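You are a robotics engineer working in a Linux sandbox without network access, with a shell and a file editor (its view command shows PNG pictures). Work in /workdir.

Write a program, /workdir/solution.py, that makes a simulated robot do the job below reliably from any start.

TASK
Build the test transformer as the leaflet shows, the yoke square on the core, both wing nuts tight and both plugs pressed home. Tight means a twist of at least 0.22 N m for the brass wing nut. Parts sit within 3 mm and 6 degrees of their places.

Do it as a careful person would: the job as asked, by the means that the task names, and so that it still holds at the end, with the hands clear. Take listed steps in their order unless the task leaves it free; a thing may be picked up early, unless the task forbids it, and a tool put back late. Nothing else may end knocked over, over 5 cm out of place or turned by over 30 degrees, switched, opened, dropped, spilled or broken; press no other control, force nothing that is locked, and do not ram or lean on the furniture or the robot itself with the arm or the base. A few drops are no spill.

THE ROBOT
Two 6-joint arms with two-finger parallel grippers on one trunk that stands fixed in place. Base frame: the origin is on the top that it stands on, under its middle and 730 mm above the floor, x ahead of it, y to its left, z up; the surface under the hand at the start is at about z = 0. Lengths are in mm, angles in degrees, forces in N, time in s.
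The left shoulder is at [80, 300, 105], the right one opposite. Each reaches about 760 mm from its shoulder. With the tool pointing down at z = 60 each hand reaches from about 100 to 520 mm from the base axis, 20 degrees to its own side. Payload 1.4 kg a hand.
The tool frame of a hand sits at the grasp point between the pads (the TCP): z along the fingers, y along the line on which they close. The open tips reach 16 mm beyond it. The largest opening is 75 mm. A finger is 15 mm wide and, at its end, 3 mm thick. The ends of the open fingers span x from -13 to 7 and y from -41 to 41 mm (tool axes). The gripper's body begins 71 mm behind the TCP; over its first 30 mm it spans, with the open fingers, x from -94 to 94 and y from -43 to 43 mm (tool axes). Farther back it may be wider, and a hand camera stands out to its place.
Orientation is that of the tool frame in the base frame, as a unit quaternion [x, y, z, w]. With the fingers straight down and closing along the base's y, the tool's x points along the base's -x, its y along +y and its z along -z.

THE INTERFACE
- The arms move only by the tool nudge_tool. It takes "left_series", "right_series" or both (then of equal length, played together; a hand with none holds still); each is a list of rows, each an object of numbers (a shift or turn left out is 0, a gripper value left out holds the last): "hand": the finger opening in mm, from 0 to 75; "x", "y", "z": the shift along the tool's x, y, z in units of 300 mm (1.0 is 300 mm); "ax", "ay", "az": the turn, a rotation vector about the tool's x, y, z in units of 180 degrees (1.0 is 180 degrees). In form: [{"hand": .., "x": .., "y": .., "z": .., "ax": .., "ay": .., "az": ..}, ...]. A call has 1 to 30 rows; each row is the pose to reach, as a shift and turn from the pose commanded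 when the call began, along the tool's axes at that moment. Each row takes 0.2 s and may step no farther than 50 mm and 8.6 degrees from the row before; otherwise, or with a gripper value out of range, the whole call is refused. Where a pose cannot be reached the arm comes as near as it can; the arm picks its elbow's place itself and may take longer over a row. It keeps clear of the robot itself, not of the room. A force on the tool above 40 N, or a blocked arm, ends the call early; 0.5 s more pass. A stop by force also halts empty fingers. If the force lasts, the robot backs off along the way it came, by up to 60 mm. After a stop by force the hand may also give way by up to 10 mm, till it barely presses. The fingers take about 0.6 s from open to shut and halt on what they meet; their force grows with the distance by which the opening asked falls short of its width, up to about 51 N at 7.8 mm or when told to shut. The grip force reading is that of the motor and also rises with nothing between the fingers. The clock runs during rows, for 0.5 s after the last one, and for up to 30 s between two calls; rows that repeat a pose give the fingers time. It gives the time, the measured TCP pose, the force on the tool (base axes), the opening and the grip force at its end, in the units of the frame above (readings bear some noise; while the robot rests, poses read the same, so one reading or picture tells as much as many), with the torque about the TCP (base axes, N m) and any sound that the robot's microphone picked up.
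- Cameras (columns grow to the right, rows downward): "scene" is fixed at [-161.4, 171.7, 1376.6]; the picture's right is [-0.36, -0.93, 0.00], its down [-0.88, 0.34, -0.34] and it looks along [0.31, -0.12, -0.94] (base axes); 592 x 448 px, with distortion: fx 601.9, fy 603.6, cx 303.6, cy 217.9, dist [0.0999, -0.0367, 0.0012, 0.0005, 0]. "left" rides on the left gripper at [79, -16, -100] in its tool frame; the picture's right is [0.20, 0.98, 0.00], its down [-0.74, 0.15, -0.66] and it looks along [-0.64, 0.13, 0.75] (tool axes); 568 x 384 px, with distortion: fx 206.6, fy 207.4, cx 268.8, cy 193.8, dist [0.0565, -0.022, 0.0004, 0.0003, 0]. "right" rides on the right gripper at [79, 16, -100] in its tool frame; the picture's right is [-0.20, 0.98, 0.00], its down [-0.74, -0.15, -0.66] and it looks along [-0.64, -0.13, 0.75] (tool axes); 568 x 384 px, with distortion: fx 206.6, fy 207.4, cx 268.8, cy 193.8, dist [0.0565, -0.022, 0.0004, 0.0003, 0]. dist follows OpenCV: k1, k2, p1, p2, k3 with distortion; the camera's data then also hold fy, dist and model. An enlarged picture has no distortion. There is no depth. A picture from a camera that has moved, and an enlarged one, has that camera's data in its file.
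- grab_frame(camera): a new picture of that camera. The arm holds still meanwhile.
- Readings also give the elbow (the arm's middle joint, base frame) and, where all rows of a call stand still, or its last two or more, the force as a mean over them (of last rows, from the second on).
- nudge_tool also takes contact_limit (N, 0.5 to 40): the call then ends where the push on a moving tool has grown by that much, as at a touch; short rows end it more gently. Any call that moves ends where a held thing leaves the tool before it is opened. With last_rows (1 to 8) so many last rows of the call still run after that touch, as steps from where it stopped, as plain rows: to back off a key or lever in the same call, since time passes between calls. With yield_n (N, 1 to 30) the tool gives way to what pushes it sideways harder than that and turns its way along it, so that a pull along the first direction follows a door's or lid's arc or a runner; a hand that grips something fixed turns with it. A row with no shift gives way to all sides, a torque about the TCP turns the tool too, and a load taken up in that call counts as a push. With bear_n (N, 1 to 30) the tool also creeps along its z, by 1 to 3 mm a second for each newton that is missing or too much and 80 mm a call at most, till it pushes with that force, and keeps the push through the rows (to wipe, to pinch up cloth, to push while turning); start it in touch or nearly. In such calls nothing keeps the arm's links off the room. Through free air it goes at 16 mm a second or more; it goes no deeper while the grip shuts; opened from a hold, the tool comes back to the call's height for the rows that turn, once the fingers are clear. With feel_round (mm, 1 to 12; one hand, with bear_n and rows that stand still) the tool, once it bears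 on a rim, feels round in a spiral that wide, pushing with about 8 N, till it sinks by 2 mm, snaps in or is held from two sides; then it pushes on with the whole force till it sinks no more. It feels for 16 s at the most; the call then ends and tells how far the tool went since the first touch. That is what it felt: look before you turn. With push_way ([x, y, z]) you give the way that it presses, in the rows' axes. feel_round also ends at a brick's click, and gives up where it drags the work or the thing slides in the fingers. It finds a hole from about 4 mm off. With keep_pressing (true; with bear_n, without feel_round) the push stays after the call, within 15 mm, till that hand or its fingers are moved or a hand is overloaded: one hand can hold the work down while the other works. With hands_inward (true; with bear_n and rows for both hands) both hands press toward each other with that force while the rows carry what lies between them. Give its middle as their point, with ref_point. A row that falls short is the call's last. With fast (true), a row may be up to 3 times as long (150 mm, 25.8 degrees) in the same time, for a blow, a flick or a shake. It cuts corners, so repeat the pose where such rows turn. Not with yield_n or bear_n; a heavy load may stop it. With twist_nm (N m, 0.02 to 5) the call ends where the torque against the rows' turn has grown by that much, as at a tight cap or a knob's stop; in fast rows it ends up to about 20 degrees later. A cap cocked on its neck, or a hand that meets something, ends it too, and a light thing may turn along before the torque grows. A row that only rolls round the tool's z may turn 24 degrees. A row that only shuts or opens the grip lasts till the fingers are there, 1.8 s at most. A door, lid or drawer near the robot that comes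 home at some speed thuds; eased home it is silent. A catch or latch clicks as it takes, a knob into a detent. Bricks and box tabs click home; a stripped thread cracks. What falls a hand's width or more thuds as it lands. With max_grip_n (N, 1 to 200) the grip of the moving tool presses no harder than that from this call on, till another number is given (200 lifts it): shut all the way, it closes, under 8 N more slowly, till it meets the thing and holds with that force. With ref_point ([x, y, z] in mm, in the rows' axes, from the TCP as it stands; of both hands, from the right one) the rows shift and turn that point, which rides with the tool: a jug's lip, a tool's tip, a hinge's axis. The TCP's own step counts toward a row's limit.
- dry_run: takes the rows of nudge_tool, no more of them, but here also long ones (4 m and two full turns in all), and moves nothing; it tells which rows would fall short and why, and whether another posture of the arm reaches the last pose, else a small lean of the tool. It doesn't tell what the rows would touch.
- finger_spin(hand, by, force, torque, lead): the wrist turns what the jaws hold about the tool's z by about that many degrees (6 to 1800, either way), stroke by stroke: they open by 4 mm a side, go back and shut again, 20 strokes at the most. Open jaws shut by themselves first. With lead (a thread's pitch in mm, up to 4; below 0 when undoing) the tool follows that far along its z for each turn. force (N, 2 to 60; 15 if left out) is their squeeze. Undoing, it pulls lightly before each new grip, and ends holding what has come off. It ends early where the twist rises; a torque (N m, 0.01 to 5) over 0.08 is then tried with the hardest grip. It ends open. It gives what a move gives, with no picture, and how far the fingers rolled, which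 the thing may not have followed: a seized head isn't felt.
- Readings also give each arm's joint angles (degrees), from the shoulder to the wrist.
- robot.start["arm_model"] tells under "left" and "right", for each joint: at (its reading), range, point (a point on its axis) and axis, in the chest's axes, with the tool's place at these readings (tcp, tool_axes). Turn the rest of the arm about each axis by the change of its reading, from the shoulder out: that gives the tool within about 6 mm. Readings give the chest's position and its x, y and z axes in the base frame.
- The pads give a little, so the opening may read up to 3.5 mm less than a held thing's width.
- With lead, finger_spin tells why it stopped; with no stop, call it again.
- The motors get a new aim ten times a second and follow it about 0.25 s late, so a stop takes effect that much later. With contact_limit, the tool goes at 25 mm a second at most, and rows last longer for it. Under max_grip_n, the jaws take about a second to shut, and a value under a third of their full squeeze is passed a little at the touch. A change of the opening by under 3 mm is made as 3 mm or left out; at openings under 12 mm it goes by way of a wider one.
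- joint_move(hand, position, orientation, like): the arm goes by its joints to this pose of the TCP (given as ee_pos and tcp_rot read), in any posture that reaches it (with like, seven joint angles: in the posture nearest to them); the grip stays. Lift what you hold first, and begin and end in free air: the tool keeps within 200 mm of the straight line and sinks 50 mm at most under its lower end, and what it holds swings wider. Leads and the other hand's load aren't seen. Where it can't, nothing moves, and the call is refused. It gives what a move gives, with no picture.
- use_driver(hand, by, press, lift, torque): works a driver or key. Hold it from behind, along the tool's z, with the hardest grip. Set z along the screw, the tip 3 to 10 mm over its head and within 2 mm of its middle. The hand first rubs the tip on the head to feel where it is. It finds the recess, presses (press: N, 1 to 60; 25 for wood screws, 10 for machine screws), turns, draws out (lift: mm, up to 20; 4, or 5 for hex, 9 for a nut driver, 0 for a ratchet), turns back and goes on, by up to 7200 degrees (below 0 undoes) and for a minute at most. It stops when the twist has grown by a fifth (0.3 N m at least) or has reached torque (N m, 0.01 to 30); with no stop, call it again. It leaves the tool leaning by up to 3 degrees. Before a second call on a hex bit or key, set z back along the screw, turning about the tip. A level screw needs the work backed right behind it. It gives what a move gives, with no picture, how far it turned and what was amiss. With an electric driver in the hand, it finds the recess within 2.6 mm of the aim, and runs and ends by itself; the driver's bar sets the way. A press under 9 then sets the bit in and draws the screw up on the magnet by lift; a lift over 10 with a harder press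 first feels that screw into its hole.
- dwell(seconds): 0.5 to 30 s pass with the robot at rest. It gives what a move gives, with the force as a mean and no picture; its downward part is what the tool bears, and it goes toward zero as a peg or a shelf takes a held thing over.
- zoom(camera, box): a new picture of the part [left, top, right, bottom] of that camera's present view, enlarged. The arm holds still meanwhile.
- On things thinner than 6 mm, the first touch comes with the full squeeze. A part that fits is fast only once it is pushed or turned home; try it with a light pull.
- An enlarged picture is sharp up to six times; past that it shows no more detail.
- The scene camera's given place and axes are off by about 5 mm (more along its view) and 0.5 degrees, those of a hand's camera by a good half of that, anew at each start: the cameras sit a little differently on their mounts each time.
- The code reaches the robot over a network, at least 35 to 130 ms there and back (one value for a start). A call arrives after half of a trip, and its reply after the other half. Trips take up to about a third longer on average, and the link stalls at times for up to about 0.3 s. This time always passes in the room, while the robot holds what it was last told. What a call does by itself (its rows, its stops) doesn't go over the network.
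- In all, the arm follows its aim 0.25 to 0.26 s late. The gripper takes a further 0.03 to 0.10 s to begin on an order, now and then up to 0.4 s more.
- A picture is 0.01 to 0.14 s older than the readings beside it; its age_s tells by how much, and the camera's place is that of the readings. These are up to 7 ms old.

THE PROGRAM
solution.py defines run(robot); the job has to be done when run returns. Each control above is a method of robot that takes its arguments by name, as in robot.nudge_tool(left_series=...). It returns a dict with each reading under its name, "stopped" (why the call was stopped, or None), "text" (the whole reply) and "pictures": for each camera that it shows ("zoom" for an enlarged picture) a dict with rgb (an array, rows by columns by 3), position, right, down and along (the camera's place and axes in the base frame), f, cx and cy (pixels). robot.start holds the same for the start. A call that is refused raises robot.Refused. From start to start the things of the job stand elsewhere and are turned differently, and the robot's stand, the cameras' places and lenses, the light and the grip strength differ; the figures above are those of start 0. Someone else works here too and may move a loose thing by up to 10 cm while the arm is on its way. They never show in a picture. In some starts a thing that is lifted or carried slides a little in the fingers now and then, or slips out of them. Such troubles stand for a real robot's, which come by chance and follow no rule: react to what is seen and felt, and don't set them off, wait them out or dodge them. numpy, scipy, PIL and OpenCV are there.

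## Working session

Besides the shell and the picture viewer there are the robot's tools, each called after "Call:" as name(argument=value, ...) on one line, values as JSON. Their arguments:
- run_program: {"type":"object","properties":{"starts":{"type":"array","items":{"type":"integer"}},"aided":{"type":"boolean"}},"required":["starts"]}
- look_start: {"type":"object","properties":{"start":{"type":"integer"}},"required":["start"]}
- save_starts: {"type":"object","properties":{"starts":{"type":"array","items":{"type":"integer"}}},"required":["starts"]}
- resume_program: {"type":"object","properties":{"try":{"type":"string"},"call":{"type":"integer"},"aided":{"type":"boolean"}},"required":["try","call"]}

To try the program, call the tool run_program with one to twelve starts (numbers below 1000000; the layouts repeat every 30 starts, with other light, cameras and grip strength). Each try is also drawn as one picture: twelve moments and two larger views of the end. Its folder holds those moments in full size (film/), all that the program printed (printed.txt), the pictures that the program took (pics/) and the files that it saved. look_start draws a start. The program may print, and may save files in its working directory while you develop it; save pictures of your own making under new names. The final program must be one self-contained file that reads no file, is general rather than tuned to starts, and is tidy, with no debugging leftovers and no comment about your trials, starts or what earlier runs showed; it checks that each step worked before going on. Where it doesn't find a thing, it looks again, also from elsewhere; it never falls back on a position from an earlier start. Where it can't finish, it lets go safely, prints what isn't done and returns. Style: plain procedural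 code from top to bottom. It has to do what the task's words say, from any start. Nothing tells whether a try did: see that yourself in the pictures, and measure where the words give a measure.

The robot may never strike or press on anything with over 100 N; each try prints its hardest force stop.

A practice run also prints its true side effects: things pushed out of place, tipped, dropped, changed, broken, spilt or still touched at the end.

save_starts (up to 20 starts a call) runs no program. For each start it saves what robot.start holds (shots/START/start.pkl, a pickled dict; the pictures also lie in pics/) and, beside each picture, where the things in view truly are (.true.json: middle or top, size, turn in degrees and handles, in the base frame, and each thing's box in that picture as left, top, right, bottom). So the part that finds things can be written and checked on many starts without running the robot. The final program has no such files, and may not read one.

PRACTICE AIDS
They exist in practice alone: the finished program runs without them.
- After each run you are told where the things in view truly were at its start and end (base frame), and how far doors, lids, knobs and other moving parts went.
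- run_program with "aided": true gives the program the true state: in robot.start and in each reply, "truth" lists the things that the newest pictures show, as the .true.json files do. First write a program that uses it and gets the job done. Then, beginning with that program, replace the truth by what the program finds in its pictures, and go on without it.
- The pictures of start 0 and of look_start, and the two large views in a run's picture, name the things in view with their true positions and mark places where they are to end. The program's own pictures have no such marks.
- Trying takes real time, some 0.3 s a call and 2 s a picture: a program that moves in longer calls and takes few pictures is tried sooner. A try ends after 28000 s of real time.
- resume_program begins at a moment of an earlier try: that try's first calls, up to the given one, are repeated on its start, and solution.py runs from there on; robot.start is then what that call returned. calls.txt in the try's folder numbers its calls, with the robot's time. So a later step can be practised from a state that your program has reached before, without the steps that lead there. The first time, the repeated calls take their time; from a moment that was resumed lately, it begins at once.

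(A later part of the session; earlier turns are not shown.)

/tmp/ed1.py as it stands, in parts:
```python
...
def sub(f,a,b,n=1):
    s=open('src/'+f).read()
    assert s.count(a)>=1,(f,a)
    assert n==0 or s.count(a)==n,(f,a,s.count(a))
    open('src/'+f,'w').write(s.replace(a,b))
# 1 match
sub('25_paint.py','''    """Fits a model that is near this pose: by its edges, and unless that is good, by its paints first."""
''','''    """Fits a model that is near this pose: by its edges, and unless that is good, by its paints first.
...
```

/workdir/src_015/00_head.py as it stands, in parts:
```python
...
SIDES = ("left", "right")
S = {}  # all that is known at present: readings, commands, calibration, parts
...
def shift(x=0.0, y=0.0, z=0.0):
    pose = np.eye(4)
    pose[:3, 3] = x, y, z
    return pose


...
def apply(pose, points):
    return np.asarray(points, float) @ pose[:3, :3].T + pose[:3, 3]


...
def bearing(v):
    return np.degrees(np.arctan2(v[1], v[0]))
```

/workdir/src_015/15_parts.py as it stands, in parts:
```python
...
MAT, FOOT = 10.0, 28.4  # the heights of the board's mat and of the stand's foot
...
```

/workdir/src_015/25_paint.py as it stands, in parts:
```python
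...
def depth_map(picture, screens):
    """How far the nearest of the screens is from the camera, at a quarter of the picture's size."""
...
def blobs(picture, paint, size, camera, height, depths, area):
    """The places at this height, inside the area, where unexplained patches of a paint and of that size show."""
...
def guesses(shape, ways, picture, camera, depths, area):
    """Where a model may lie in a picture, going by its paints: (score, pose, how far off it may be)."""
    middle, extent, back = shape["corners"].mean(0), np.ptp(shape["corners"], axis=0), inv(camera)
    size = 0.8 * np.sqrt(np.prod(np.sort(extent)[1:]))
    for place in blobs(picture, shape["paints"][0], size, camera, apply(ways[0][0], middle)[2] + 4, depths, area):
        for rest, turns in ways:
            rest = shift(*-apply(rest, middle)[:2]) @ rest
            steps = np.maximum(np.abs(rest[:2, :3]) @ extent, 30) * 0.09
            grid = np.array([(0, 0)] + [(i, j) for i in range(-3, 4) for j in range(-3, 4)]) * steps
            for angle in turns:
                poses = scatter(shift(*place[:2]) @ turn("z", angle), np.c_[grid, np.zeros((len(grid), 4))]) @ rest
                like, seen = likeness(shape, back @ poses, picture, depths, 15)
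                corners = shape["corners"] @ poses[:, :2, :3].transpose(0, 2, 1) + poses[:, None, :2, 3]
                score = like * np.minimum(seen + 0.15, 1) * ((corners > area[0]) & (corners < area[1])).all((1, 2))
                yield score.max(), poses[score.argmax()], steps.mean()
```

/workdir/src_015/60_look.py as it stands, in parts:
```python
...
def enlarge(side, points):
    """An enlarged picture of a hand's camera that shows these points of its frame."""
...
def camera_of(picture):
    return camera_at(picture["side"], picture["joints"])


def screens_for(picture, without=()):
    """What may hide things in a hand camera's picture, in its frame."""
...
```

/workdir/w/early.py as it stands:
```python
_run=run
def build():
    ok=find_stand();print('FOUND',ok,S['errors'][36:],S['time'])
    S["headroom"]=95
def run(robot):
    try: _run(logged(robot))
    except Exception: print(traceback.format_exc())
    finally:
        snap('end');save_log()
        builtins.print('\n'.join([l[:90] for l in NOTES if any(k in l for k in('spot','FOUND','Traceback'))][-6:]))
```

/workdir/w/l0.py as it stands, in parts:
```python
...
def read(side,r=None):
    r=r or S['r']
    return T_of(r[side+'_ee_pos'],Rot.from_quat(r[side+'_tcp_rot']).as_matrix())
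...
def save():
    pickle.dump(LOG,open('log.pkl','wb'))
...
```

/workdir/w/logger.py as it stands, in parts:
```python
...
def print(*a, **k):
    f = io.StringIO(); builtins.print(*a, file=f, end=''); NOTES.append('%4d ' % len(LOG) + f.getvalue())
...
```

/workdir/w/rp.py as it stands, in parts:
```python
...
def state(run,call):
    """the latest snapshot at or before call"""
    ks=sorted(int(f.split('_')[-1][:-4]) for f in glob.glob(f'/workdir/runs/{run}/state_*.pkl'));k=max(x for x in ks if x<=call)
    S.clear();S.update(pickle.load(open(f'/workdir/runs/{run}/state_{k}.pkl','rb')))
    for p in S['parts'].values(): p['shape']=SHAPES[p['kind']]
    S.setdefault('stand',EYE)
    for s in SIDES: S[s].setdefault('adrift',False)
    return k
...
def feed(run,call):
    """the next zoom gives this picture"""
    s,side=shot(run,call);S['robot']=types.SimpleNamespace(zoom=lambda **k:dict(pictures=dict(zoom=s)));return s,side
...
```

Call:
run_program(starts=[31,35,36,63,64,67,70,72,75,82,85,88], aided=true)

```text
start 31: the program ran to its end; ended at 37 s after 23 calls; force stops 0; side effects: none; picture: runs/017_start31/film.png
truly, at the start (base frame, mm): fibre spacer middle [259.0, 191.0, 14.0], turned -54.0 degrees; red coil middle [381.0, 199.0, 35.0], turned -147.0 degrees; fibre spacer middle [270.0, -175.0, 14.0], turned -90.0 degrees; blue coil middle [371.0, -230.0, 35.0], turned 93.0 degrees; insulating plate middle [280.0, 335.0, 25.0], turned -90.0 degrees; iron yoke middle [380.0, 335.0, 23.0], turned -86.0 degrees; clamp bar middle [455.0, 270.0, 26.0], turned -90.0 degrees; brass wing nut middle [279.0, -284.0, 18.0], turned 114.0 degrees; brass wing nut middle [299.0, -340.0, 18.0], turned -102.0 degrees; bridging plug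 middle [411.0, -315.0, 17.0], turned -169.0 degrees; lamp plug middle [386.0, -443.0, 16.0], turned -72.0 degrees; black measuring lead middle [461.0, 472.0, 2.0]; yellow measuring lead middle [462.0, -472.0, 2.0]; transformer leaflet middle [645.0, 228.0, 133.0], turned -90.0 degrees; red measuring lead middle [461.0, 525.0, 2.0]; blue measuring lead middle [461.0, -525.0, 2.0]
truly, at the end (base frame, mm): fibre spacer middle [259.0, 191.0, 14.0], turned -54.0 degrees; red coil middle [381.0, 199.0, 35.0], turned -147.0 degrees; fibre spacer middle [270.0, -175.0, 14.0], turned -90.0 degrees; blue coil middle [371.0, -230.0, 35.0], turned 93.0 degrees; insulating plate middle [280.0, 335.0, 25.0], turned -90.0 degrees; iron yoke middle [380.0, 335.0, 23.0], turned -86.0 degrees; clamp bar middle [455.0, 270.0, 26.0], turned -90.0 degrees; brass wing nut middle [279.0, -284.0, 18.0], turned 114.0 degrees; brass wing nut middle [299.0, -340.0, 18.0], turned -102.0 degrees; bridging plug middle [411.0, -315.0, 17.0], turned -169.0 degrees; lamp plug middle [386.0, -443.0, 16.0], turned -72.0 degrees; yellow measuring lead middle [462.0, -472.0, 2.0]; black measuring lead middle [461.0, 472.0, 2.0]; blue measuring lead middle [461.0, -525.0, 2.0]; red measuring lead middle [461.0, 525.0, 2.0]; yellow test plug middle [592.0, -458.0, 7.0], turned -90.0 degrees
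   4    8.9 spot 0.17553316118407047 [297.7   56.64  20.  ] [315.76  51.67 -30.  ]
  23 FOUND True [352.69  -2.49  -0.54] 36.8

start 35: the program ran to its end; ended at 35 s after 23 calls; force stops 0; side effects: none; picture: runs/017_start35/film.png
truly, at the start (base frame, mm): fibre spacer middle [270.0, 125.0, 14.0], turned -90.0 degrees; red coil middle [358.0, 142.0, 35.0], turned -65.0 degrees; fibre spacer middle [344.0, -246.0, 14.0], turned 175.0 degrees; blue coil middle [422.0, -263.0, 35.0], turned -20.0 degrees; insulating plate middle [280.0, 285.0, 25.0], turned -90.0 degrees; iron yoke middle [380.0, 285.0, 23.0], turned -86.0 degrees; clamp bar middle [455.0, 220.0, 26.0], turned -90.0 degrees; brass wing nut middle [414.0, -387.0, 18.0], turned -24.0 degrees; brass wing nut middle [267.0, -305.0, 18.0], turned -118.0 degrees; bridging plug middle [319.0, -398.0, 17.0], turned 129.0 degrees; lamp plug middle [422.0, -460.0, 17.0], turned 123.0 degrees; black measuring lead middle [461.0, 422.0, 2.0]; red measuring lead middle [461.0, 475.0, 2.0]; black test plug middle [592.0, 408.0, 7.0], turned -90.0 degrees; yellow measuring lead middle [462.0, -522.0, 2.0]; transformer stand middle [345.0, -50.0, 89.0], turned -90.0 degrees
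truly, at the end (base frame, mm): fibre spacer middle [270.0, 125.0, 14.0], turned -90.0 degrees; red coil middle [358.0, 142.0, 35.0], turned -65.0 degrees; fibre spacer middle [344.0, -246.0, 14.0], turned 175.0 degrees; blue coil middle [422.0, -263.0, 35.0], turned -20.0 degrees; insulating plate middle [280.0, 285.0, 25.0], turned -90.0 degrees; iron yoke middle [380.0, 285.0, 23.0], turned -86.0 degrees; clamp bar middle [455.0, 220.0, 26.0], turned -90.0 degrees; brass wing nut middle [414.0, -387.0, 18.0], turned -24.0 degrees; brass wing nut middle [267.0, -305.0, 18.0], turned -118.0 degrees; bridging plug middle [319.0, -398.0, 17.0], turned 129.0 degrees; lamp plug middle [422.0, -460.0, 17.0], turned 123.0 degrees; black measuring lead middle [461.0, 422.0, 2.0]; red measuring lead middle [461.0, 475.0, 2.0]; yellow measuring lead middle [462.0, -522.0, 2.0]; blue measuring lead middle [461.0, -575.0, 2.0]; black test plug middle [592.0, 436.0, 7.0], turned -90.0 degrees
   4    8.8 spot 0.19813548712548693 [313.3   -5.42  20.  ] [332.53 -15.24  30.  ]
  23 FOUND True [344.17 -50.6    0.44] 34.8

start 36: the program ran to its end; ended at 35 s after 23 calls; force stops 0; side effects: none; picture: runs/017_start36/film.png
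truly, at the start (base frame, mm): fibre spacer middle [270.0, 125.0, 14.0], turned -90.0 degrees; red coil middle [384.0, 150.0, 35.0], turned 174.0 degrees; fibre spacer middle [270.0, -225.0, 14.0], turned -90.0 degrees; blue coil middle [367.0, -266.0, 35.0], turned -6.0 degrees; insulating plate middle [280.0, 285.0, 25.0], turned -90.0 degrees; iron yoke middle [380.0, 285.0, 23.0], turned -86.0 degrees; clamp bar middle [455.0, 220.0, 26.0], turned -90.0 degrees; brass wing nut middle [401.0, -190.0, 18.0], turned -165.0 degrees; brass wing nut middle [331.0, -348.0, 18.0], turned 103.0 degrees; bridging plug middle [413.0, -400.0, 17.0], turned -117.0 degrees; lamp plug middle [472.0, -369.0, 17.0], turned 14.0 degrees; black measuring lead middle [461.0, 422.0, 2.0]; red measuring lead middle [461.0, 475.0, 2.0]; black test plug middle [592.0, 408.0, 7.0], turned -90.0 degrees; yellow measuring lead middle [462.0, -522.0, 2.0]; transformer stand middle [345.0, -50.0, 89.0], turned -90.0 degrees
truly, at the end (base frame, mm): fibre spacer middle [270.0, 125.0, 14.0], turned -90.0 degrees; red coil middle [384.0, 150.0, 35.0], turned 174.0 degrees; fibre spacer middle [270.0, -225.0, 14.0], turned -90.0 degrees; blue coil middle [367.0, -266.0, 35.0], turned -6.0 degrees; insulating plate middle [280.0, 285.0, 25.0], turned -90.0 degrees; iron yoke middle [380.0, 285.0, 23.0], turned -86.0 degrees; clamp bar middle [455.0, 220.0, 26.0], turned -90.0 degrees; bridging plug middle [413.0, -400.0, 17.0], turned -117.0 degrees; lamp plug middle [472.0, -369.0, 17.0], turned 14.0 degrees; black measuring lead middle [461.0, 422.0, 2.0]; red measuring lead middle [461.0, 475.0, 2.0]; yellow measuring lead middle [462.0, -522.0, 2.0]; blue measuring lead middle [461.0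, -575.0, 2.0]; yellow test plug middle [592.0, -508.0, 7.0], turned -90.0 degrees; black test plug middle [592.0, 436.0, 7.0], turned -90.0 degrees; red test plug middle [592.0, 461.0, 7.0], turned -90.0 degrees
   4    8.8 spot 0.2262869094879396 [296.84  -0.92  20.  ] [314.89 -10.3   20.  ]
  23 FOUND True [354.82 -47.89   0.08] 34.8

start 63: the program ran to its end; ended at 36 s after 23 calls; force stops 0; side effects: none; picture: runs/017_start63/film.png
truly, at the start (base frame, mm): fibre spacer middle [210.0, 119.0, 14.0], turned 158.0 degrees; red coil middle [327.0, 168.0, 35.0], turned -136.0 degrees; fibre spacer middle [220.0, -225.0, 14.0], turned -90.0 degrees; blue coil middle [360.0, -239.0, 35.0], turned -4.0 degrees; insulating plate middle [230.0, 285.0, 25.0], turned -90.0 degrees; iron yoke middle [330.0, 285.0, 23.0], turned -86.0 degrees; clamp bar middle [405.0, 220.0, 26.0], turned -90.0 degrees; brass wing nut middle [255.0, -338.0, 18.0], turned 85.0 degrees; brass wing nut middle [220.0, -390.0, 20.0], turned -60.0 degrees; bridging plug middle [220.0, -292.0, 17.0], turned 121.0 degrees; lamp plug middle [329.0, -496.0, 15.0], turned -104.0 degrees; black measuring lead middle [411.0, 422.0, 2.0]; red measuring lead middle [411.0, 475.0, 2.0]; transformer leaflet middle [595.0, 178.0, 133.0], turned -90.0 degrees; washing basket middle [593.0, -190.0, 60.0], turned -90.0 degrees; blue antistatic t-shirt middle [585.0, -167.0, 49.0], its own corners (two of the hem, then the upper outer ends) [[493.0, -176.0, 10.0], [595.0, -148.0, 7.0], [504.0, -296.0, 17.0], [517.0, -108.0, 6.0]], the middle of its top edge [693.0, -199.0, 10.0], 12% lying open
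truly, at the end (base frame, mm): fibre spacer middle [210.0, 119.0, 14.0], turned 158.0 degrees; red coil middle [327.0, 168.0, 35.0], turned -136.0 degrees; fibre spacer middle [220.0, -225.0, 14.0], turned -90.0 degrees; blue coil middle [360.0, -239.0, 35.0], turned -4.0 degrees; insulating plate middle [230.0, 285.0, 25.0], turned -90.0 degrees; iron yoke middle [330.0, 285.0, 23.0], turned -86.0 degrees; clamp bar middle [405.0, 220.0, 26.0], turned -90.0 degrees; brass wing nut middle [255.0, -338.0, 18.0], turned 85.0 degrees; brass wing nut middle [220.0, -390.0, 20.0], turned -60.0 degrees; bridging plug middle [220.0, -292.0, 17.0], turned 121.0 degrees; lamp plug middle [329.0, -496.0, 15.0], turned -104.0 degrees; black measuring lead middle [411.0, 422.0, 2.0]; red measuring lead middle [411.0, 475.0, 2.0]; yellow measuring lead middle [412.0, -522.0, 2.0]; blue measuring lead middle [411.0, -575.0, 2.0]; yellow test plug middle [542.0, -508.0, 7.0], turned -90.0 degrees
   4    9.0 spot 0.14655433685727784 [233.06   5.91  20.  ] [245.87  -3.1   10.  ]
  23 FOUND True [295.2  -50.3   -0.14] 36.1

start 64: the program ran to its end; ended at 37 s after 23 calls; force stops 0; side effects: none; picture: runs/017_start64/film.png
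truly, at the start (base frame, mm): fibre spacer middle [266.0, 191.0, 14.0], turned 8.0 degrees; red coil middle [378.0, 217.0, 35.0], turned -141.0 degrees; fibre spacer middle [291.0, -291.0, 14.0], turned -7.0 degrees; blue coil middle [287.0, -179.0, 35.0], turned 114.0 degrees; insulating plate middle [280.0, 335.0, 25.0], turned -90.0 degrees; iron yoke middle [380.0, 335.0, 23.0], turned -86.0 degrees; clamp bar middle [455.0, 270.0, 26.0], turned -90.0 degrees; brass wing nut middle [428.0, -201.0, 18.0], turned 83.0 degrees; brass wing nut middle [429.0, -302.0, 18.0], turned -90.0 degrees; bridging plug middle [369.0, -231.0, 17.0], turned 93.0 degrees; lamp plug middle [448.0, -95.0, 17.0], turned 62.0 degrees; black measuring lead middle [461.0, 472.0, 2.0]; yellow measuring lead middle [462.0, -472.0, 2.0]; transformer leaflet middle [645.0, 228.0, 133.0], turned -90.0 degrees; red measuring lead middle [461.0, 525.0, 2.0]; blue measuring lead middle [461.0, -525.0, 2.0]
truly, at the end (base frame, mm): fibre spacer middle [266.0, 191.0, 14.0], turned 8.0 degrees; red coil middle [378.0, 217.0, 35.0], turned -141.0 degrees; fibre spacer middle [291.0, -291.0, 14.0], turned -7.0 degrees; blue coil middle [287.0, -179.0, 35.0], turned 114.0 degrees; insulating plate middle [280.0, 335.0, 25.0], turned -90.0 degrees; iron yoke middle [380.0, 335.0, 23.0], turned -86.0 degrees; clamp bar middle [455.0, 270.0, 26.0], turned -90.0 degrees; black measuring lead middle [461.0, 472.0, 2.0]; yellow measuring lead middle [462.0, -472.0, 2.0]; red measuring lead middle [461.0, 525.0, 2.0]; blue measuring lead middle [461.0, -525.0, 2.0]; black test plug middle [592.0, 486.0, 7.0], turned -90.0 degrees; yellow test plug middle [592.0, -458.0, 7.0], turned -90.0 degrees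; yellow test plug middle [592.0, -486.0, 7.0], turned -90.0 degrees; red test plug middle [592.0, 511.0, 7.0], turned -90.0 degrees; blue test plug middle [592.0, -511.0, 7.0], turned -90.0 degrees
   4    8.9 spot 0.18673921570580945 [301.58  72.96  20.  ] [320.    69.34  30.  ]
  23 FOUND True [351.24   0.11   0.25] 36.6

start 67: the program ran to its end; ended at 36 s after 23 calls; force stops 0; side effects: none; picture: runs/017_start67/film.png
truly, at the start (base frame, mm): red coil middle [328.0, 317.0, 35.0], turned 1.0 degrees; fibre spacer middle [220.0, -75.0, 14.0], turned -90.0 degrees; blue coil middle [360.0, -79.0, 35.0], turned 93.0 degrees; insulating plate middle [230.0, 435.0, 25.0], turned -90.0 degrees; iron yoke middle [330.0, 435.0, 23.0], turned -86.0 degrees; clamp bar middle [405.0, 370.0, 26.0], turned -90.0 degrees; brass wing nut middle [229.0, -152.0, 18.0], turned -142.0 degrees; brass wing nut middle [246.0, -238.0, 18.0], turned 153.0 degrees; bridging plug middle [340.0, -187.0, 31.0], turned -77.0 degrees; lamp plug middle [365.0, -298.0, 17.0], turned -90.0 degrees; yellow measuring lead middle [412.0, -372.0, 2.0]; blue measuring lead middle [411.0, -425.0, 2.0]; transformer leaflet middle [595.0, 328.0, 133.0], turned -90.0 degrees; yellow test plug middle [542.0, -358.0, 7.0], turned -90.0 degrees; yellow test plug middle [542.0, -386.0, 7.0], turned -90.0 degrees; blue test plug middle [542.0, -411.0, 7.0], turned -90.0 degrees
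truly, at the end (base frame, mm): fibre spacer middle [220.0, 275.0, 14.0], turned -90.0 degrees; red coil middle [328.0, 317.0, 35.0], turned 1.0 degrees; fibre spacer middle [220.0, -75.0, 14.0], turned -90.0 degrees; blue coil middle [360.0, -79.0, 35.0], turned 93.0 degrees; insulating plate middle [230.0, 435.0, 25.0], turned -90.0 degrees; iron yoke middle [330.0, 435.0, 23.0], turned -86.0 degrees; clamp bar middle [405.0, 370.0, 26.0], turned -90.0 degrees; brass wing nut middle [229.0, -152.0, 18.0], turned -142.0 degrees; brass wing nut middle [246.0, -238.0, 18.0], turned 153.0 degrees; bridging plug middle [340.0, -187.0, 31.0], turned -77.0 degrees; lamp plug middle [365.0, -298.0, 17.0], turned -90.0 degrees; blue measuring lead middle [411.0, -425.0, 2.0]; yellow measuring lead middle [412.0, -372.0, 2.0]; black measuring lead middle [411.0, 572.0, 2.0]; red measuring lead middle [411.0, 625.0, 2.0]; blue test plug middle [542.0, -439.0, 7.0], turned -90.0 degrees
   4    8.7 spot 0.21117795237886744 [261.52 117.18  20.  ] [276.56 116.89  10.  ]
  23 FOUND True [304.84 101.78   0.28] 35.7

start 70: the program ran to its end; ended at 36 s after 23 calls; force stops 0; side effects: none; picture: runs/017_start70/film.png
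truly, at the start (base frame, mm): fibre spacer middle [262.0, 267.0, 14.0], turned -179.0 degrees; red coil middle [357.0, 280.0, 35.0], turned -86.0 degrees; fibre spacer middle [270.0, -75.0, 14.0], turned -90.0 degrees; blue coil middle [357.0, -92.0, 35.0], turned -110.0 degrees; insulating plate middle [280.0, 435.0, 25.0], turned -90.0 degrees; iron yoke middle [380.0, 435.0, 23.0], turned -86.0 degrees; clamp bar middle [455.0, 370.0, 26.0], turned -90.0 degrees; brass wing nut middle [268.0, -240.0, 18.0], turned 140.0 degrees; brass wing nut middle [328.0, -162.0, 18.0], turned -20.0 degrees; bridging plug middle [329.0, -215.0, 17.0], turned -133.0 degrees; lamp plug middle [467.0, -160.0, 17.0], turned 123.0 degrees; yellow measuring lead middle [462.0, -372.0, 2.0]; blue measuring lead middle [461.0, -425.0, 2.0]; transformer stand middle [345.0, 100.0, 89.0], turned -90.0 degrees; yellow test plug middle [592.0, -358.0, 7.0], turned -90.0 degrees; transformer kit board middle [365.0, 100.0, 13.0], turned -90.0 degrees
truly, at the end (base frame, mm): fibre spacer middle [262.0, 267.0, 14.0], turned -179.0 degrees; red coil middle [357.0, 280.0, 35.0], turned -86.0 degrees; fibre spacer middle [270.0, -75.0, 14.0], turned -90.0 degrees; blue coil middle [357.0, -92.0, 35.0], turned -110.0 degrees; insulating plate middle [280.0, 435.0, 25.0], turned -90.0 degrees; iron yoke middle [380.0, 435.0, 23.0], turned -86.0 degrees; clamp bar middle [455.0, 370.0, 26.0], turned -90.0 degrees; brass wing nut middle [268.0, -240.0, 18.0], turned 140.0 degrees; brass wing nut middle [328.0, -162.0, 18.0], turned -20.0 degrees; bridging plug middle [329.0, -215.0, 17.0], turned -133.0 degrees; lamp plug middle [467.0, -160.0, 17.0], turned 123.0 degrees; blue measuring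 lead middle [461.0, -425.0, 2.0]; yellow measuring lead middle [462.0, -372.0, 2.0]; black measuring lead middle [461.0, 572.0, 2.0]; red measuring lead middle [461.0, 625.0, 2.0]; transformer stand middle [345.0, 100.0, 89.0], turned -90.0 degrees
   4    9.0 spot 0.38427008254266515 [298.8   75.66  20.  ] [316.79  72.19 -20.  ]
  23 FOUND True [343.85 101.31   0.32] 36.4

start 72: the program ran to its end; ended at 34 s after 23 calls; force stops 0; side effects: none; picture: runs/017_start72/film.png
truly, at the start (base frame, mm): fibre spacer middle [258.0, 99.0, 14.0], turned -169.0 degrees; red coil middle [380.0, 124.0, 35.0], turned -65.0 degrees; fibre spacer middle [277.0, -313.0, 14.0], turned -113.0 degrees; blue coil middle [391.0, -323.0, 35.0], turned -92.0 degrees; insulating plate middle [280.0, 235.0, 25.0], turned -90.0 degrees; iron yoke middle [380.0, 235.0, 23.0], turned -86.0 degrees; clamp bar middle [455.0, 170.0, 26.0], turned -90.0 degrees; brass wing nut middle [429.0, -437.0, 18.0], turned -47.0 degrees; brass wing nut middle [270.0, -440.0, 20.0], turned -60.0 degrees; bridging plug middle [323.0, -380.0, 17.0], turned -66.0 degrees; lamp plug middle [423.0, -556.0, 12.0], turned -41.0 degrees; black measuring lead middle [461.0, 372.0, 2.0]; red measuring lead middle [461.0, 425.0, 2.0]; transformer stand middle [345.0, -100.0, 89.0], turned -90.0 degrees; black test plug middle [592.0, 358.0, 7.0], turned -90.0 degrees; transformer kit board middle [365.0, -100.0, 13.0], turned -90.0 degrees
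truly, at the end (base frame, mm): fibre spacer middle [258.0, 99.0, 14.0], turned -169.0 degrees; red coil middle [380.0, 124.0, 35.0], turned -65.0 degrees; fibre spacer middle [277.0, -313.0, 14.0], turned -113.0 degrees; blue coil middle [391.0, -323.0, 35.0], turned -92.0 degrees; insulating plate middle [280.0, 235.0, 25.0], turned -90.0 degrees; iron yoke middle [380.0, 235.0, 23.0], turned -86.0 degrees; clamp bar middle [455.0, 170.0, 26.0], turned -90.0 degrees; brass wing nut middle [429.0, -437.0, 18.0], turned -47.0 degrees; brass wing nut middle [270.0, -440.0, 20.0], turned -60.0 degrees; bridging plug middle [323.0, -380.0, 17.0], turned -66.0 degrees; lamp plug middle [423.0, -556.0, 12.0], turned -41.0 degrees; red measuring lead middle [461.0, 425.0, 2.0]; black measuring lead middle [461.0, 372.0, 2.0]; yellow measuring lead middle [462.0, -572.0, 2.0]; blue measuring lead middle [461.0, -625.0, 2.0]; red test plug middle [592.0, 439.0, 7.0], turned -90.0 degrees
   4    9.0 spot 0.18080732705609565 [290.74 -99.2   20.  ] [ 308.19 -116.46   10.  ]
  23 FOUND True [344.03 -96.76   0.87] 34.3

start 75: the program ran to its end; ended at 35 s after 23 calls; force stops 0; side effects: none; picture: runs/017_start75/film.png
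truly, at the start (base frame, mm): fibre spacer middle [221.0, 261.0, 14.0], turned -134.0 degrees; red coil middle [346.0, 271.0, 35.0], turned 9.0 degrees; fibre spacer middle [211.0, -159.0, 14.0], turned 74.0 degrees; blue coil middle [377.0, -161.0, 35.0], turned 16.0 degrees; insulating plate middle [230.0, 385.0, 25.0], turned -90.0 degrees; iron yoke middle [330.0, 385.0, 23.0], turned -86.0 degrees; clamp bar middle [405.0, 320.0, 26.0], turned -90.0 degrees; brass wing nut middle [236.0, -293.0, 18.0], turned 64.0 degrees; brass wing nut middle [365.0, -257.0, 18.0], turned -42.0 degrees; bridging plug middle [361.0, -75.0, 17.0], turned 4.0 degrees; lamp plug middle [328.0, -372.0, 17.0], turned 25.0 degrees; yellow measuring lead middle [412.0, -422.0, 2.0]; transformer leaflet middle [595.0, 278.0, 133.0], turned -90.0 degrees; blue measuring lead middle [411.0, -475.0, 2.0]; blue test plug middle [542.0, -461.0, 7.0], turned -90.0 degrees; black measuring lead middle [411.0, 522.0, 2.0]
truly, at the end (base frame, mm): fibre spacer middle [221.0, 261.0, 14.0], turned -134.0 degrees; red coil middle [346.0, 271.0, 35.0], turned 9.0 degrees; fibre spacer middle [211.0, -159.0, 14.0], turned 74.0 degrees; blue coil middle [377.0, -161.0, 35.0], turned 16.0 degrees; insulating plate middle [230.0, 385.0, 25.0], turned -90.0 degrees; iron yoke middle [330.0, 385.0, 23.0], turned -86.0 degrees; clamp bar middle [405.0, 320.0, 26.0], turned -90.0 degrees; brass wing nut middle [236.0, -293.0, 18.0], turned 64.0 degrees; brass wing nut middle [365.0, -257.0, 18.0], turned -42.0 degrees; bridging plug middle [361.0, -75.0, 17.0], turned 4.0 degrees; lamp plug middle [328.0, -372.0, 17.0], turned 25.0 degrees; yellow measuring lead middle [412.0, -422.0, 2.0];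 blue measuring lead middle [411.0, -475.0, 2.0]; black measuring lead middle [411.0, 522.0, 2.0]; red measuring lead middle [411.0, 575.0, 2.0]; yellow test plug middle [542.0, -436.0, 7.0], turned -90.0 degrees
   4    8.9 spot 0.15282004386691717 [251.84  81.94  20.  ] [266.2   78.95  10.  ]
  23 FOUND True [301.    50.92  -0.19] 34.7

start 82: the program ran to its end; ended at 33 s after 23 calls; force stops 0; side effects: none; picture: runs/017_start82/film.png
truly, at the start (base frame, mm): fibre spacer middle [270.0, 75.0, 14.0], turned -90.0 degrees; red coil middle [358.0, 92.0, 35.0], turned -65.0 degrees; fibre spacer middle [258.0, -301.0, 14.0], turned 93.0 degrees; blue coil middle [357.0, -292.0, 35.0], turned -110.0 degrees; insulating plate middle [280.0, 235.0, 25.0], turned -90.0 degrees; iron yoke middle [380.0, 235.0, 23.0], turned -86.0 degrees; clamp bar middle [455.0, 170.0, 26.0], turned -90.0 degrees; brass wing nut middle [270.0, -370.0, 20.0], turned -120.0 degrees; brass wing nut middle [314.0, -386.0, 18.0], turned 66.0 degrees; bridging plug middle [405.0, -411.0, 17.0], turned -170.0 degrees; lamp plug middle [427.0, -461.0, 17.0], turned -64.0 degrees; black measuring lead middle [461.0, 372.0, 2.0]; red measuring lead middle [461.0, 425.0, 2.0]; transformer stand middle [345.0, -100.0, 89.0], turned -90.0 degrees; transformer kit board middle [365.0, -100.0, 13.0], turned -90.0 degrees; black test plug middle [592.0, 358.0, 7.0], turned -90.0 degrees
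truly, at the end (base frame, mm): fibre spacer middle [270.0, 75.0, 14.0], turned -90.0 degrees; red coil middle [358.0, 92.0, 35.0], turned -65.0 degrees; fibre spacer middle [258.0, -301.0, 14.0], turned 93.0 degrees; blue coil middle [357.0, -292.0, 35.0], turned -110.0 degrees; insulating plate middle [280.0, 235.0, 25.0], turned -90.0 degrees; iron yoke middle [380.0, 235.0, 23.0], turned -86.0 degrees; clamp bar middle [455.0, 170.0, 26.0], turned -90.0 degrees; brass wing nut middle [270.0, -370.0, 20.0], turned -120.0 degrees; brass wing nut middle [314.0, -386.0, 18.0], turned 66.0 degrees; bridging plug middle [405.0, -411.0, 17.0], turned -170.0 degrees; lamp plug middle [427.0, -461.0, 17.0], turned -64.0 degrees; red measuring lead middle [461.0, 425.0, 2.0]; black measuring lead middle [461.0, 372.0, 2.0]; yellow measuring lead middle [462.0, -572.0, 2.0]; blue measuring lead middle [461.0, -625.0, 2.0]; red test plug middle [592.0, 439.0, 7.0], turned -90.0 degrees
   4    8.9 spot 0.18050618326267842 [306.79 -63.18  20.  ] [325.45 -77.61  30.  ]
  23 FOUND True [ 346.95 -100.38    0.5 ] 33.2

start 85: the program ran to its end; ended at 36 s after 24 calls; force stops 0; side effects: none; picture: runs/017_start85/film.png
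truly, at the start (base frame, mm): fibre spacer middle [261.0, 146.0, 14.0], turned 127.0 degrees; red coil middle [358.0, 142.0, 35.0], turned -65.0 degrees; fibre spacer middle [270.0, -225.0, 14.0], turned -90.0 degrees; blue coil middle [357.0, -242.0, 35.0], turned -110.0 degrees; insulating plate middle [280.0, 285.0, 25.0], turned -90.0 degrees; iron yoke middle [380.0, 285.0, 23.0], turned -86.0 degrees; clamp bar middle [455.0, 220.0, 26.0], turned -90.0 degrees; brass wing nut middle [294.0, -326.0, 18.0], turned -98.0 degrees; brass wing nut middle [428.0, -369.0, 18.0], turned 175.0 degrees; bridging plug middle [422.0, -287.0, 17.0], turned -91.0 degrees; lamp plug middle [500.0, -181.0, 17.0], turned -137.0 degrees; black measuring lead middle [461.0, 422.0, 2.0]; red measuring lead middle [461.0, 475.0, 2.0]; black test plug middle [592.0, 408.0, 7.0], turned -90.0 degrees; black test plug middle [592.0, 436.0, 7.0], turned -90.0 degrees; yellow measuring lead middle [462.0, -522.0, 2.0]
truly, at the end (base frame, mm): fibre spacer middle [261.0, 146.0, 14.0], turned 127.0 degrees; red coil middle [358.0, 142.0, 35.0], turned -65.0 degrees; fibre spacer middle [270.0, -225.0, 14.0], turned -90.0 degrees; blue coil middle [357.0, -242.0, 35.0], turned -110.0 degrees; insulating plate middle [280.0, 285.0, 25.0], turned -90.0 degrees; iron yoke middle [380.0, 285.0, 23.0], turned -86.0 degrees; clamp bar middle [455.0, 220.0, 26.0], turned -90.0 degrees; brass wing nut middle [294.0, -326.0, 18.0], turned -98.0 degrees; brass wing nut middle [428.0, -369.0, 18.0], turned 175.0 degrees; bridging plug middle [422.0, -287.0, 17.0], turned -91.0 degrees; lamp plug middle [500.0, -181.0, 17.0], turned -137.0 degrees; black measuring lead middle [461.0, 422.0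, 2.0]; red measuring lead middle [461.0, 475.0, 2.0]; yellow measuring lead middle [462.0, -522.0, 2.0]; blue measuring lead middle [461.0, -575.0, 2.0]; black test plug middle [592.0, 436.0, 7.0], turned -90.0 degrees
   4    9.0 spot 0.18784072518745232 [296.04  -6.59  20.  ] [314.08 -16.59  30.  ]
   5    9.0 spot 0.18521001396439585 [289.47 -15.89  20.  ] [306.99 -26.62  20.  ]
  24 FOUND True [337.8  -47.59   0.2 ] 36.2

start 88: the program ran to its end; ended at 44 s after 29 calls; force stops 0; side effects: none; picture: runs/017_start88/film.png
truly, at the start (base frame, mm): fibre spacer middle [207.0, 132.0, 14.0], turned 153.0 degrees; red coil middle [317.0, 61.0, 35.0], turned 176.0 degrees; fibre spacer middle [220.0, -275.0, 14.0], turned -90.0 degrees; blue coil middle [307.0, -292.0, 35.0], turned -110.0 degrees; insulating plate middle [230.0, 235.0, 25.0], turned -90.0 degrees; iron yoke middle [330.0, 235.0, 23.0], turned -86.0 degrees; clamp bar middle [405.0, 170.0, 26.0], turned -90.0 degrees; brass wing nut middle [277.0, -392.0, 18.0], turned -38.0 degrees; brass wing nut middle [210.0, -396.0, 18.0], turned -147.0 degrees; bridging plug middle [381.0, -297.0, 17.0], turned -104.0 degrees; lamp plug middle [427.0, -449.0, 17.0], turned 74.0 degrees; black measuring lead middle [411.0, 372.0, 2.0]; red measuring lead middle [411.0, 425.0, 2.0]; black test plug middle [542.0, 358.0, 7.0], turned -90.0 degrees; black test plug middle [542.0, 386.0, 7.0], turned -90.0 degrees; red test plug middle [542.0, 411.0, 7.0], turned -90.0 degrees
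truly, at the end (base frame, mm): fibre spacer middle [207.0, 132.0, 14.0], turned 153.0 degrees; red coil middle [317.0, 61.0, 35.0], turned 176.0 degrees; fibre spacer middle [220.0, -275.0, 14.0], turned -90.0 degrees; blue coil middle [307.0, -292.0, 35.0], turned -110.0 degrees; insulating plate middle [230.0, 235.0, 25.0], turned -90.0 degrees; iron yoke middle [330.0, 235.0, 23.0], turned -86.0 degrees; clamp bar middle [405.0, 170.0, 26.0], turned -90.0 degrees; brass wing nut middle [277.0, -392.0, 18.0], turned -38.0 degrees; brass wing nut middle [210.0, -396.0, 18.0], turned -147.0 degrees; bridging plug middle [381.0, -297.0, 17.0], turned -104.0 degrees; lamp plug middle [427.0, -449.0, 17.0], turned 74.0 degrees; red measuring lead middle [411.0, 425.0, 2.0]; black measuring lead middle [411.0, 372.0, 2.0]; yellow measuring lead middle [412.0, -572.0, 2.0]; blue measuring lead middle [411.0, -625.0, 2.0]; red test plug middle [542.0, 439.0, 7.0], turned -90.0 degrees
   4    8.8 spot 0.24536589952622154 [230.66  -1.2   20.  ] [243.48 -10.91  10.  ]
   5    8.8 spot 0.17319431647959646 [221.3   -7.69  20.  ] [233.39 -17.92   0.  ]
   6    8.8 spot 0.15192775949069914 [230.66  -1.2    0.  ] [230.66  -1.2   10.  ]
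  10   16.7 spot 0.17931649673883437 [ 277.96 -138.19   20.  ] [ 294.41 -139.64  -20.  ]
  29 FOUND True [ 312.01 -101.52   -0.83] 43.5
```

```bash
cd /workdir && cat > /tmp/ed23.py <<'EOF'
exec(open('/tmp/ed1.py').read().split('# 1 match')[0])
sub('25_paint.py','''    for place in blobs(picture, shape["paints"][0], size, camera, apply(ways[0][0], middle)[2] + 4, depths, area):
''','''    height = min(apply(ways[0][0], middle)[2] + 4, MAT + 29)  # the stand's paint is on its foot
    for place in blobs(picture, shape["paints"][0], size, camera, height, depths, area):
''')
EOF
python3 /tmp/ed23.py; ./mk.sh w/early.py; cat w/dev.py | head; cat > w/v13.py <<'EOF'
from rp import *
import sys
tiles=[]
for n in (31,35,36,63,64,67,70,72,75,82,85,88):
    run=f'017_start{n}';state(run,999);S.setdefault('snaps',0);true=S['errors'][36:].copy()
    area=np.array([(150, -330), (520, 330)]);S['errors']=np.r_[np.zeros(36),area.mean(0),0]
    for s in SIDES: S[s]['mount']=S[s]['read mount']
    s,side=feed(run,4);pic=enlarge(side,np.array([[0,0,100.]]))
    stand=S['parts']['stand'];depths=depth_map(pic,screens_for(pic,['stand']))
    ways=[(shift(0,0,z),range(-30,31,10)) for z in (0,-20,20)]
    t=time.time();found=sorted(guesses(stand['shape'],ways,pic,camera_of(pic),depths,area),key=lambda g:-g[0])
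    out=''
    for sc,pose,_ in found[:3]:
        sight=(pose@shift(0,0,40)-camera_of(pic))[:3,3];e=(pose[:3,3]-sight/sight[2]*pose[2,3])[:2]
        out+=' | %.2f z%d %s %d'%(sc,pose[2,3],(e-true[:2]).round(0),bearing(pose[:2,0]))
    print(n,'%.1fs'%(time.time()-t),out);tiles.append(cv2.resize(s['rgb'],(400,270)))
Image.fromarray(np.vstack([np.hstack(tiles[k:k+3]) for k in (0,3,9)])).save('a.png')
EOF
cd w && python3 v13.py
```

```text
unused: []
twice: ['build', 'run']
2391 solution.py
import os
os.environ['OMP_NUM_THREADS']=os.environ['OPENBLAS_NUM_THREADS']='1'
import glob,json,pickle,sys
import numpy as np
from PIL import Image
np.set_printoptions(precision=2,suppress=True,linewidth=170)
for f in sorted(glob.glob('/workdir/src/*.py')): exec(compile(open(f).read(),f,'exec'))
def cam_of(j):
    T=np.eye(4);R=np.array([j['right'],j['down'],j['along']]).T
    u,_,v=np.linalg.svd(R);T[:3,:3]=u@v;T[:3,3]=j['position'];return TTraceback (most recent call last):
  File "/workdir/w/v13.py", line 11, in <module>
    t=time.time();found=sorted(guesses(stand['shape'],ways,pic,camera_of(pic),depths,area),key=lambda g:-g[0])
      ^^^^
NameError: name 'time' is not defined. Did you forget to import 'time'?
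```

View /workdir/w/a.png

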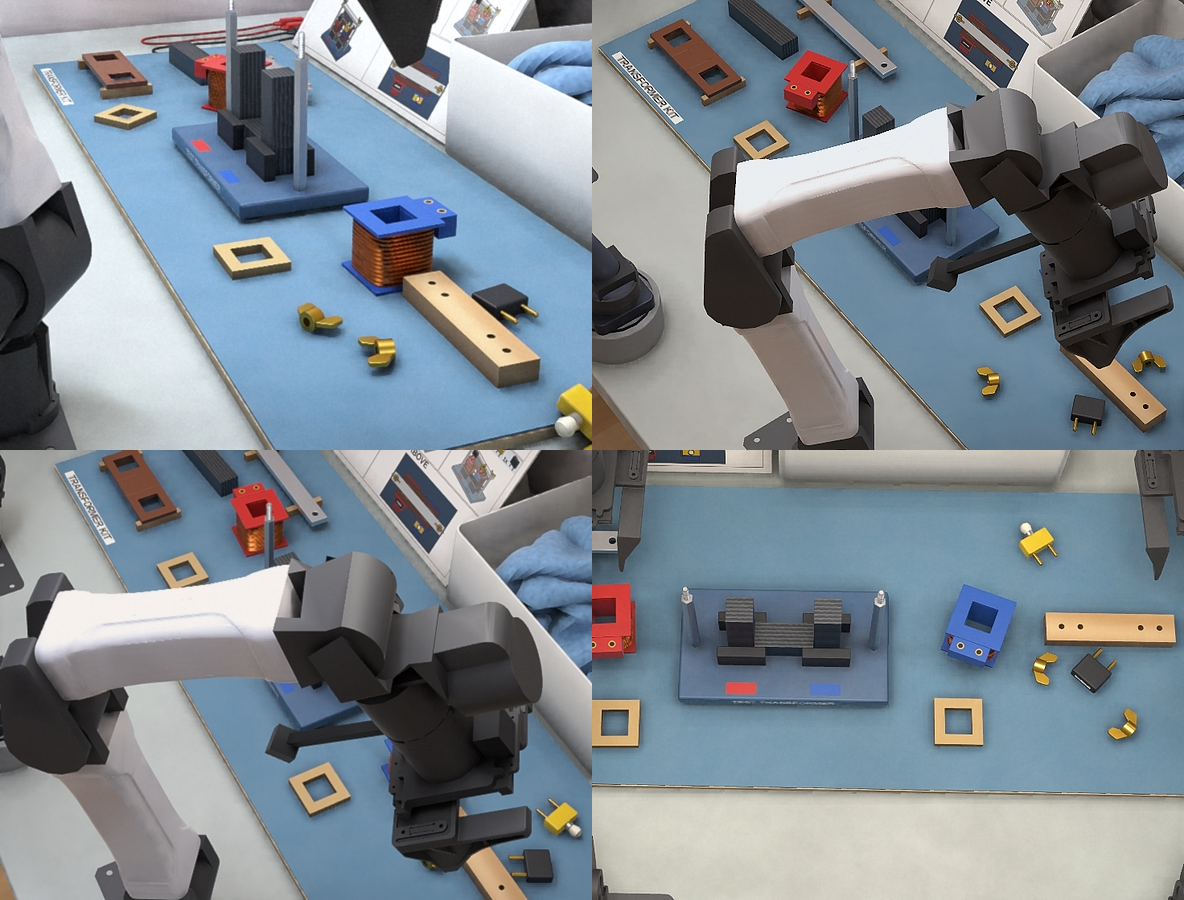

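```bash
cd /workdir/w && sed -i 's/^import sys$/import sys,time/' v13.py && python3 v13.py
```

```text
31 0.2s  | 0.50 z20 [-0. 35.] 10 | 0.49 z20 [ 1. 32.] 0 | 0.48 z20 [-4. 10.] -10
35 0.1s  | 0.40 z20 [17. -2.] 0 | 0.38 z20 [33. 18.] 29 | 0.34 z20 [3. 2.] 20
36 0.1s  | 0.58 z20 [ 0. 30.] 0 | 0.57 z20 [ 1. 25.] -10 | 0.44 z20 [-13.  30.] 20
63 0.1s  | 0.32 z20 [-6. 43.] 20 | 0.31 z20 [-36.  22.] -10 | 0.28 z20 [-9. 47.] 29
64 0.1s  | 0.54 z20 [3. 5.] -10 | 0.47 z20 [ 1. 23.] 0 | 0.47 z20 [-15.  -3.] 10
67 0.1s  | 0.41 z20 [-8.  8.] -20 | 0.40 z20 [-7. 20.] -10 | 0.40 z20 [-20.  -3.] -10
70 0.2s  | 0.43 z0 [-11. -42.] 0 | 0.42 z0 [-13. -46.] -10 | 0.40 z20 [ -2. -41.] 10
72 0.1s  | 0.45 z20 [ 10. -43.] 0 | 0.42 z20 [  9. -38.] 10 | 0.34 z20 [ -1. -48.] -10
75 0.1s  | 0.33 z20 [-11.  19.] -29 | 0.32 z20 [-5. 29.] 0 | 0.31 z20 [-15. -26.] 20
82 0.1s  | 0.51 z20 [ 20. -14.] 0 | 0.43 z20 [18. -9.] 10 | 0.40 z20 [  5. -11.] 20
85 0.1s  | 0.52 z20 [ 9. -3.] 0 | 0.46 z20 [-5.  0.] 20 | 0.45 z20 [7. 2.] 10
88 0.2s  | 0.44 z20 [-43.  73.] 0 | 0.43 z20 [-40.  78.] -29 | 0.43 z0 [-57.  84.] 0
```

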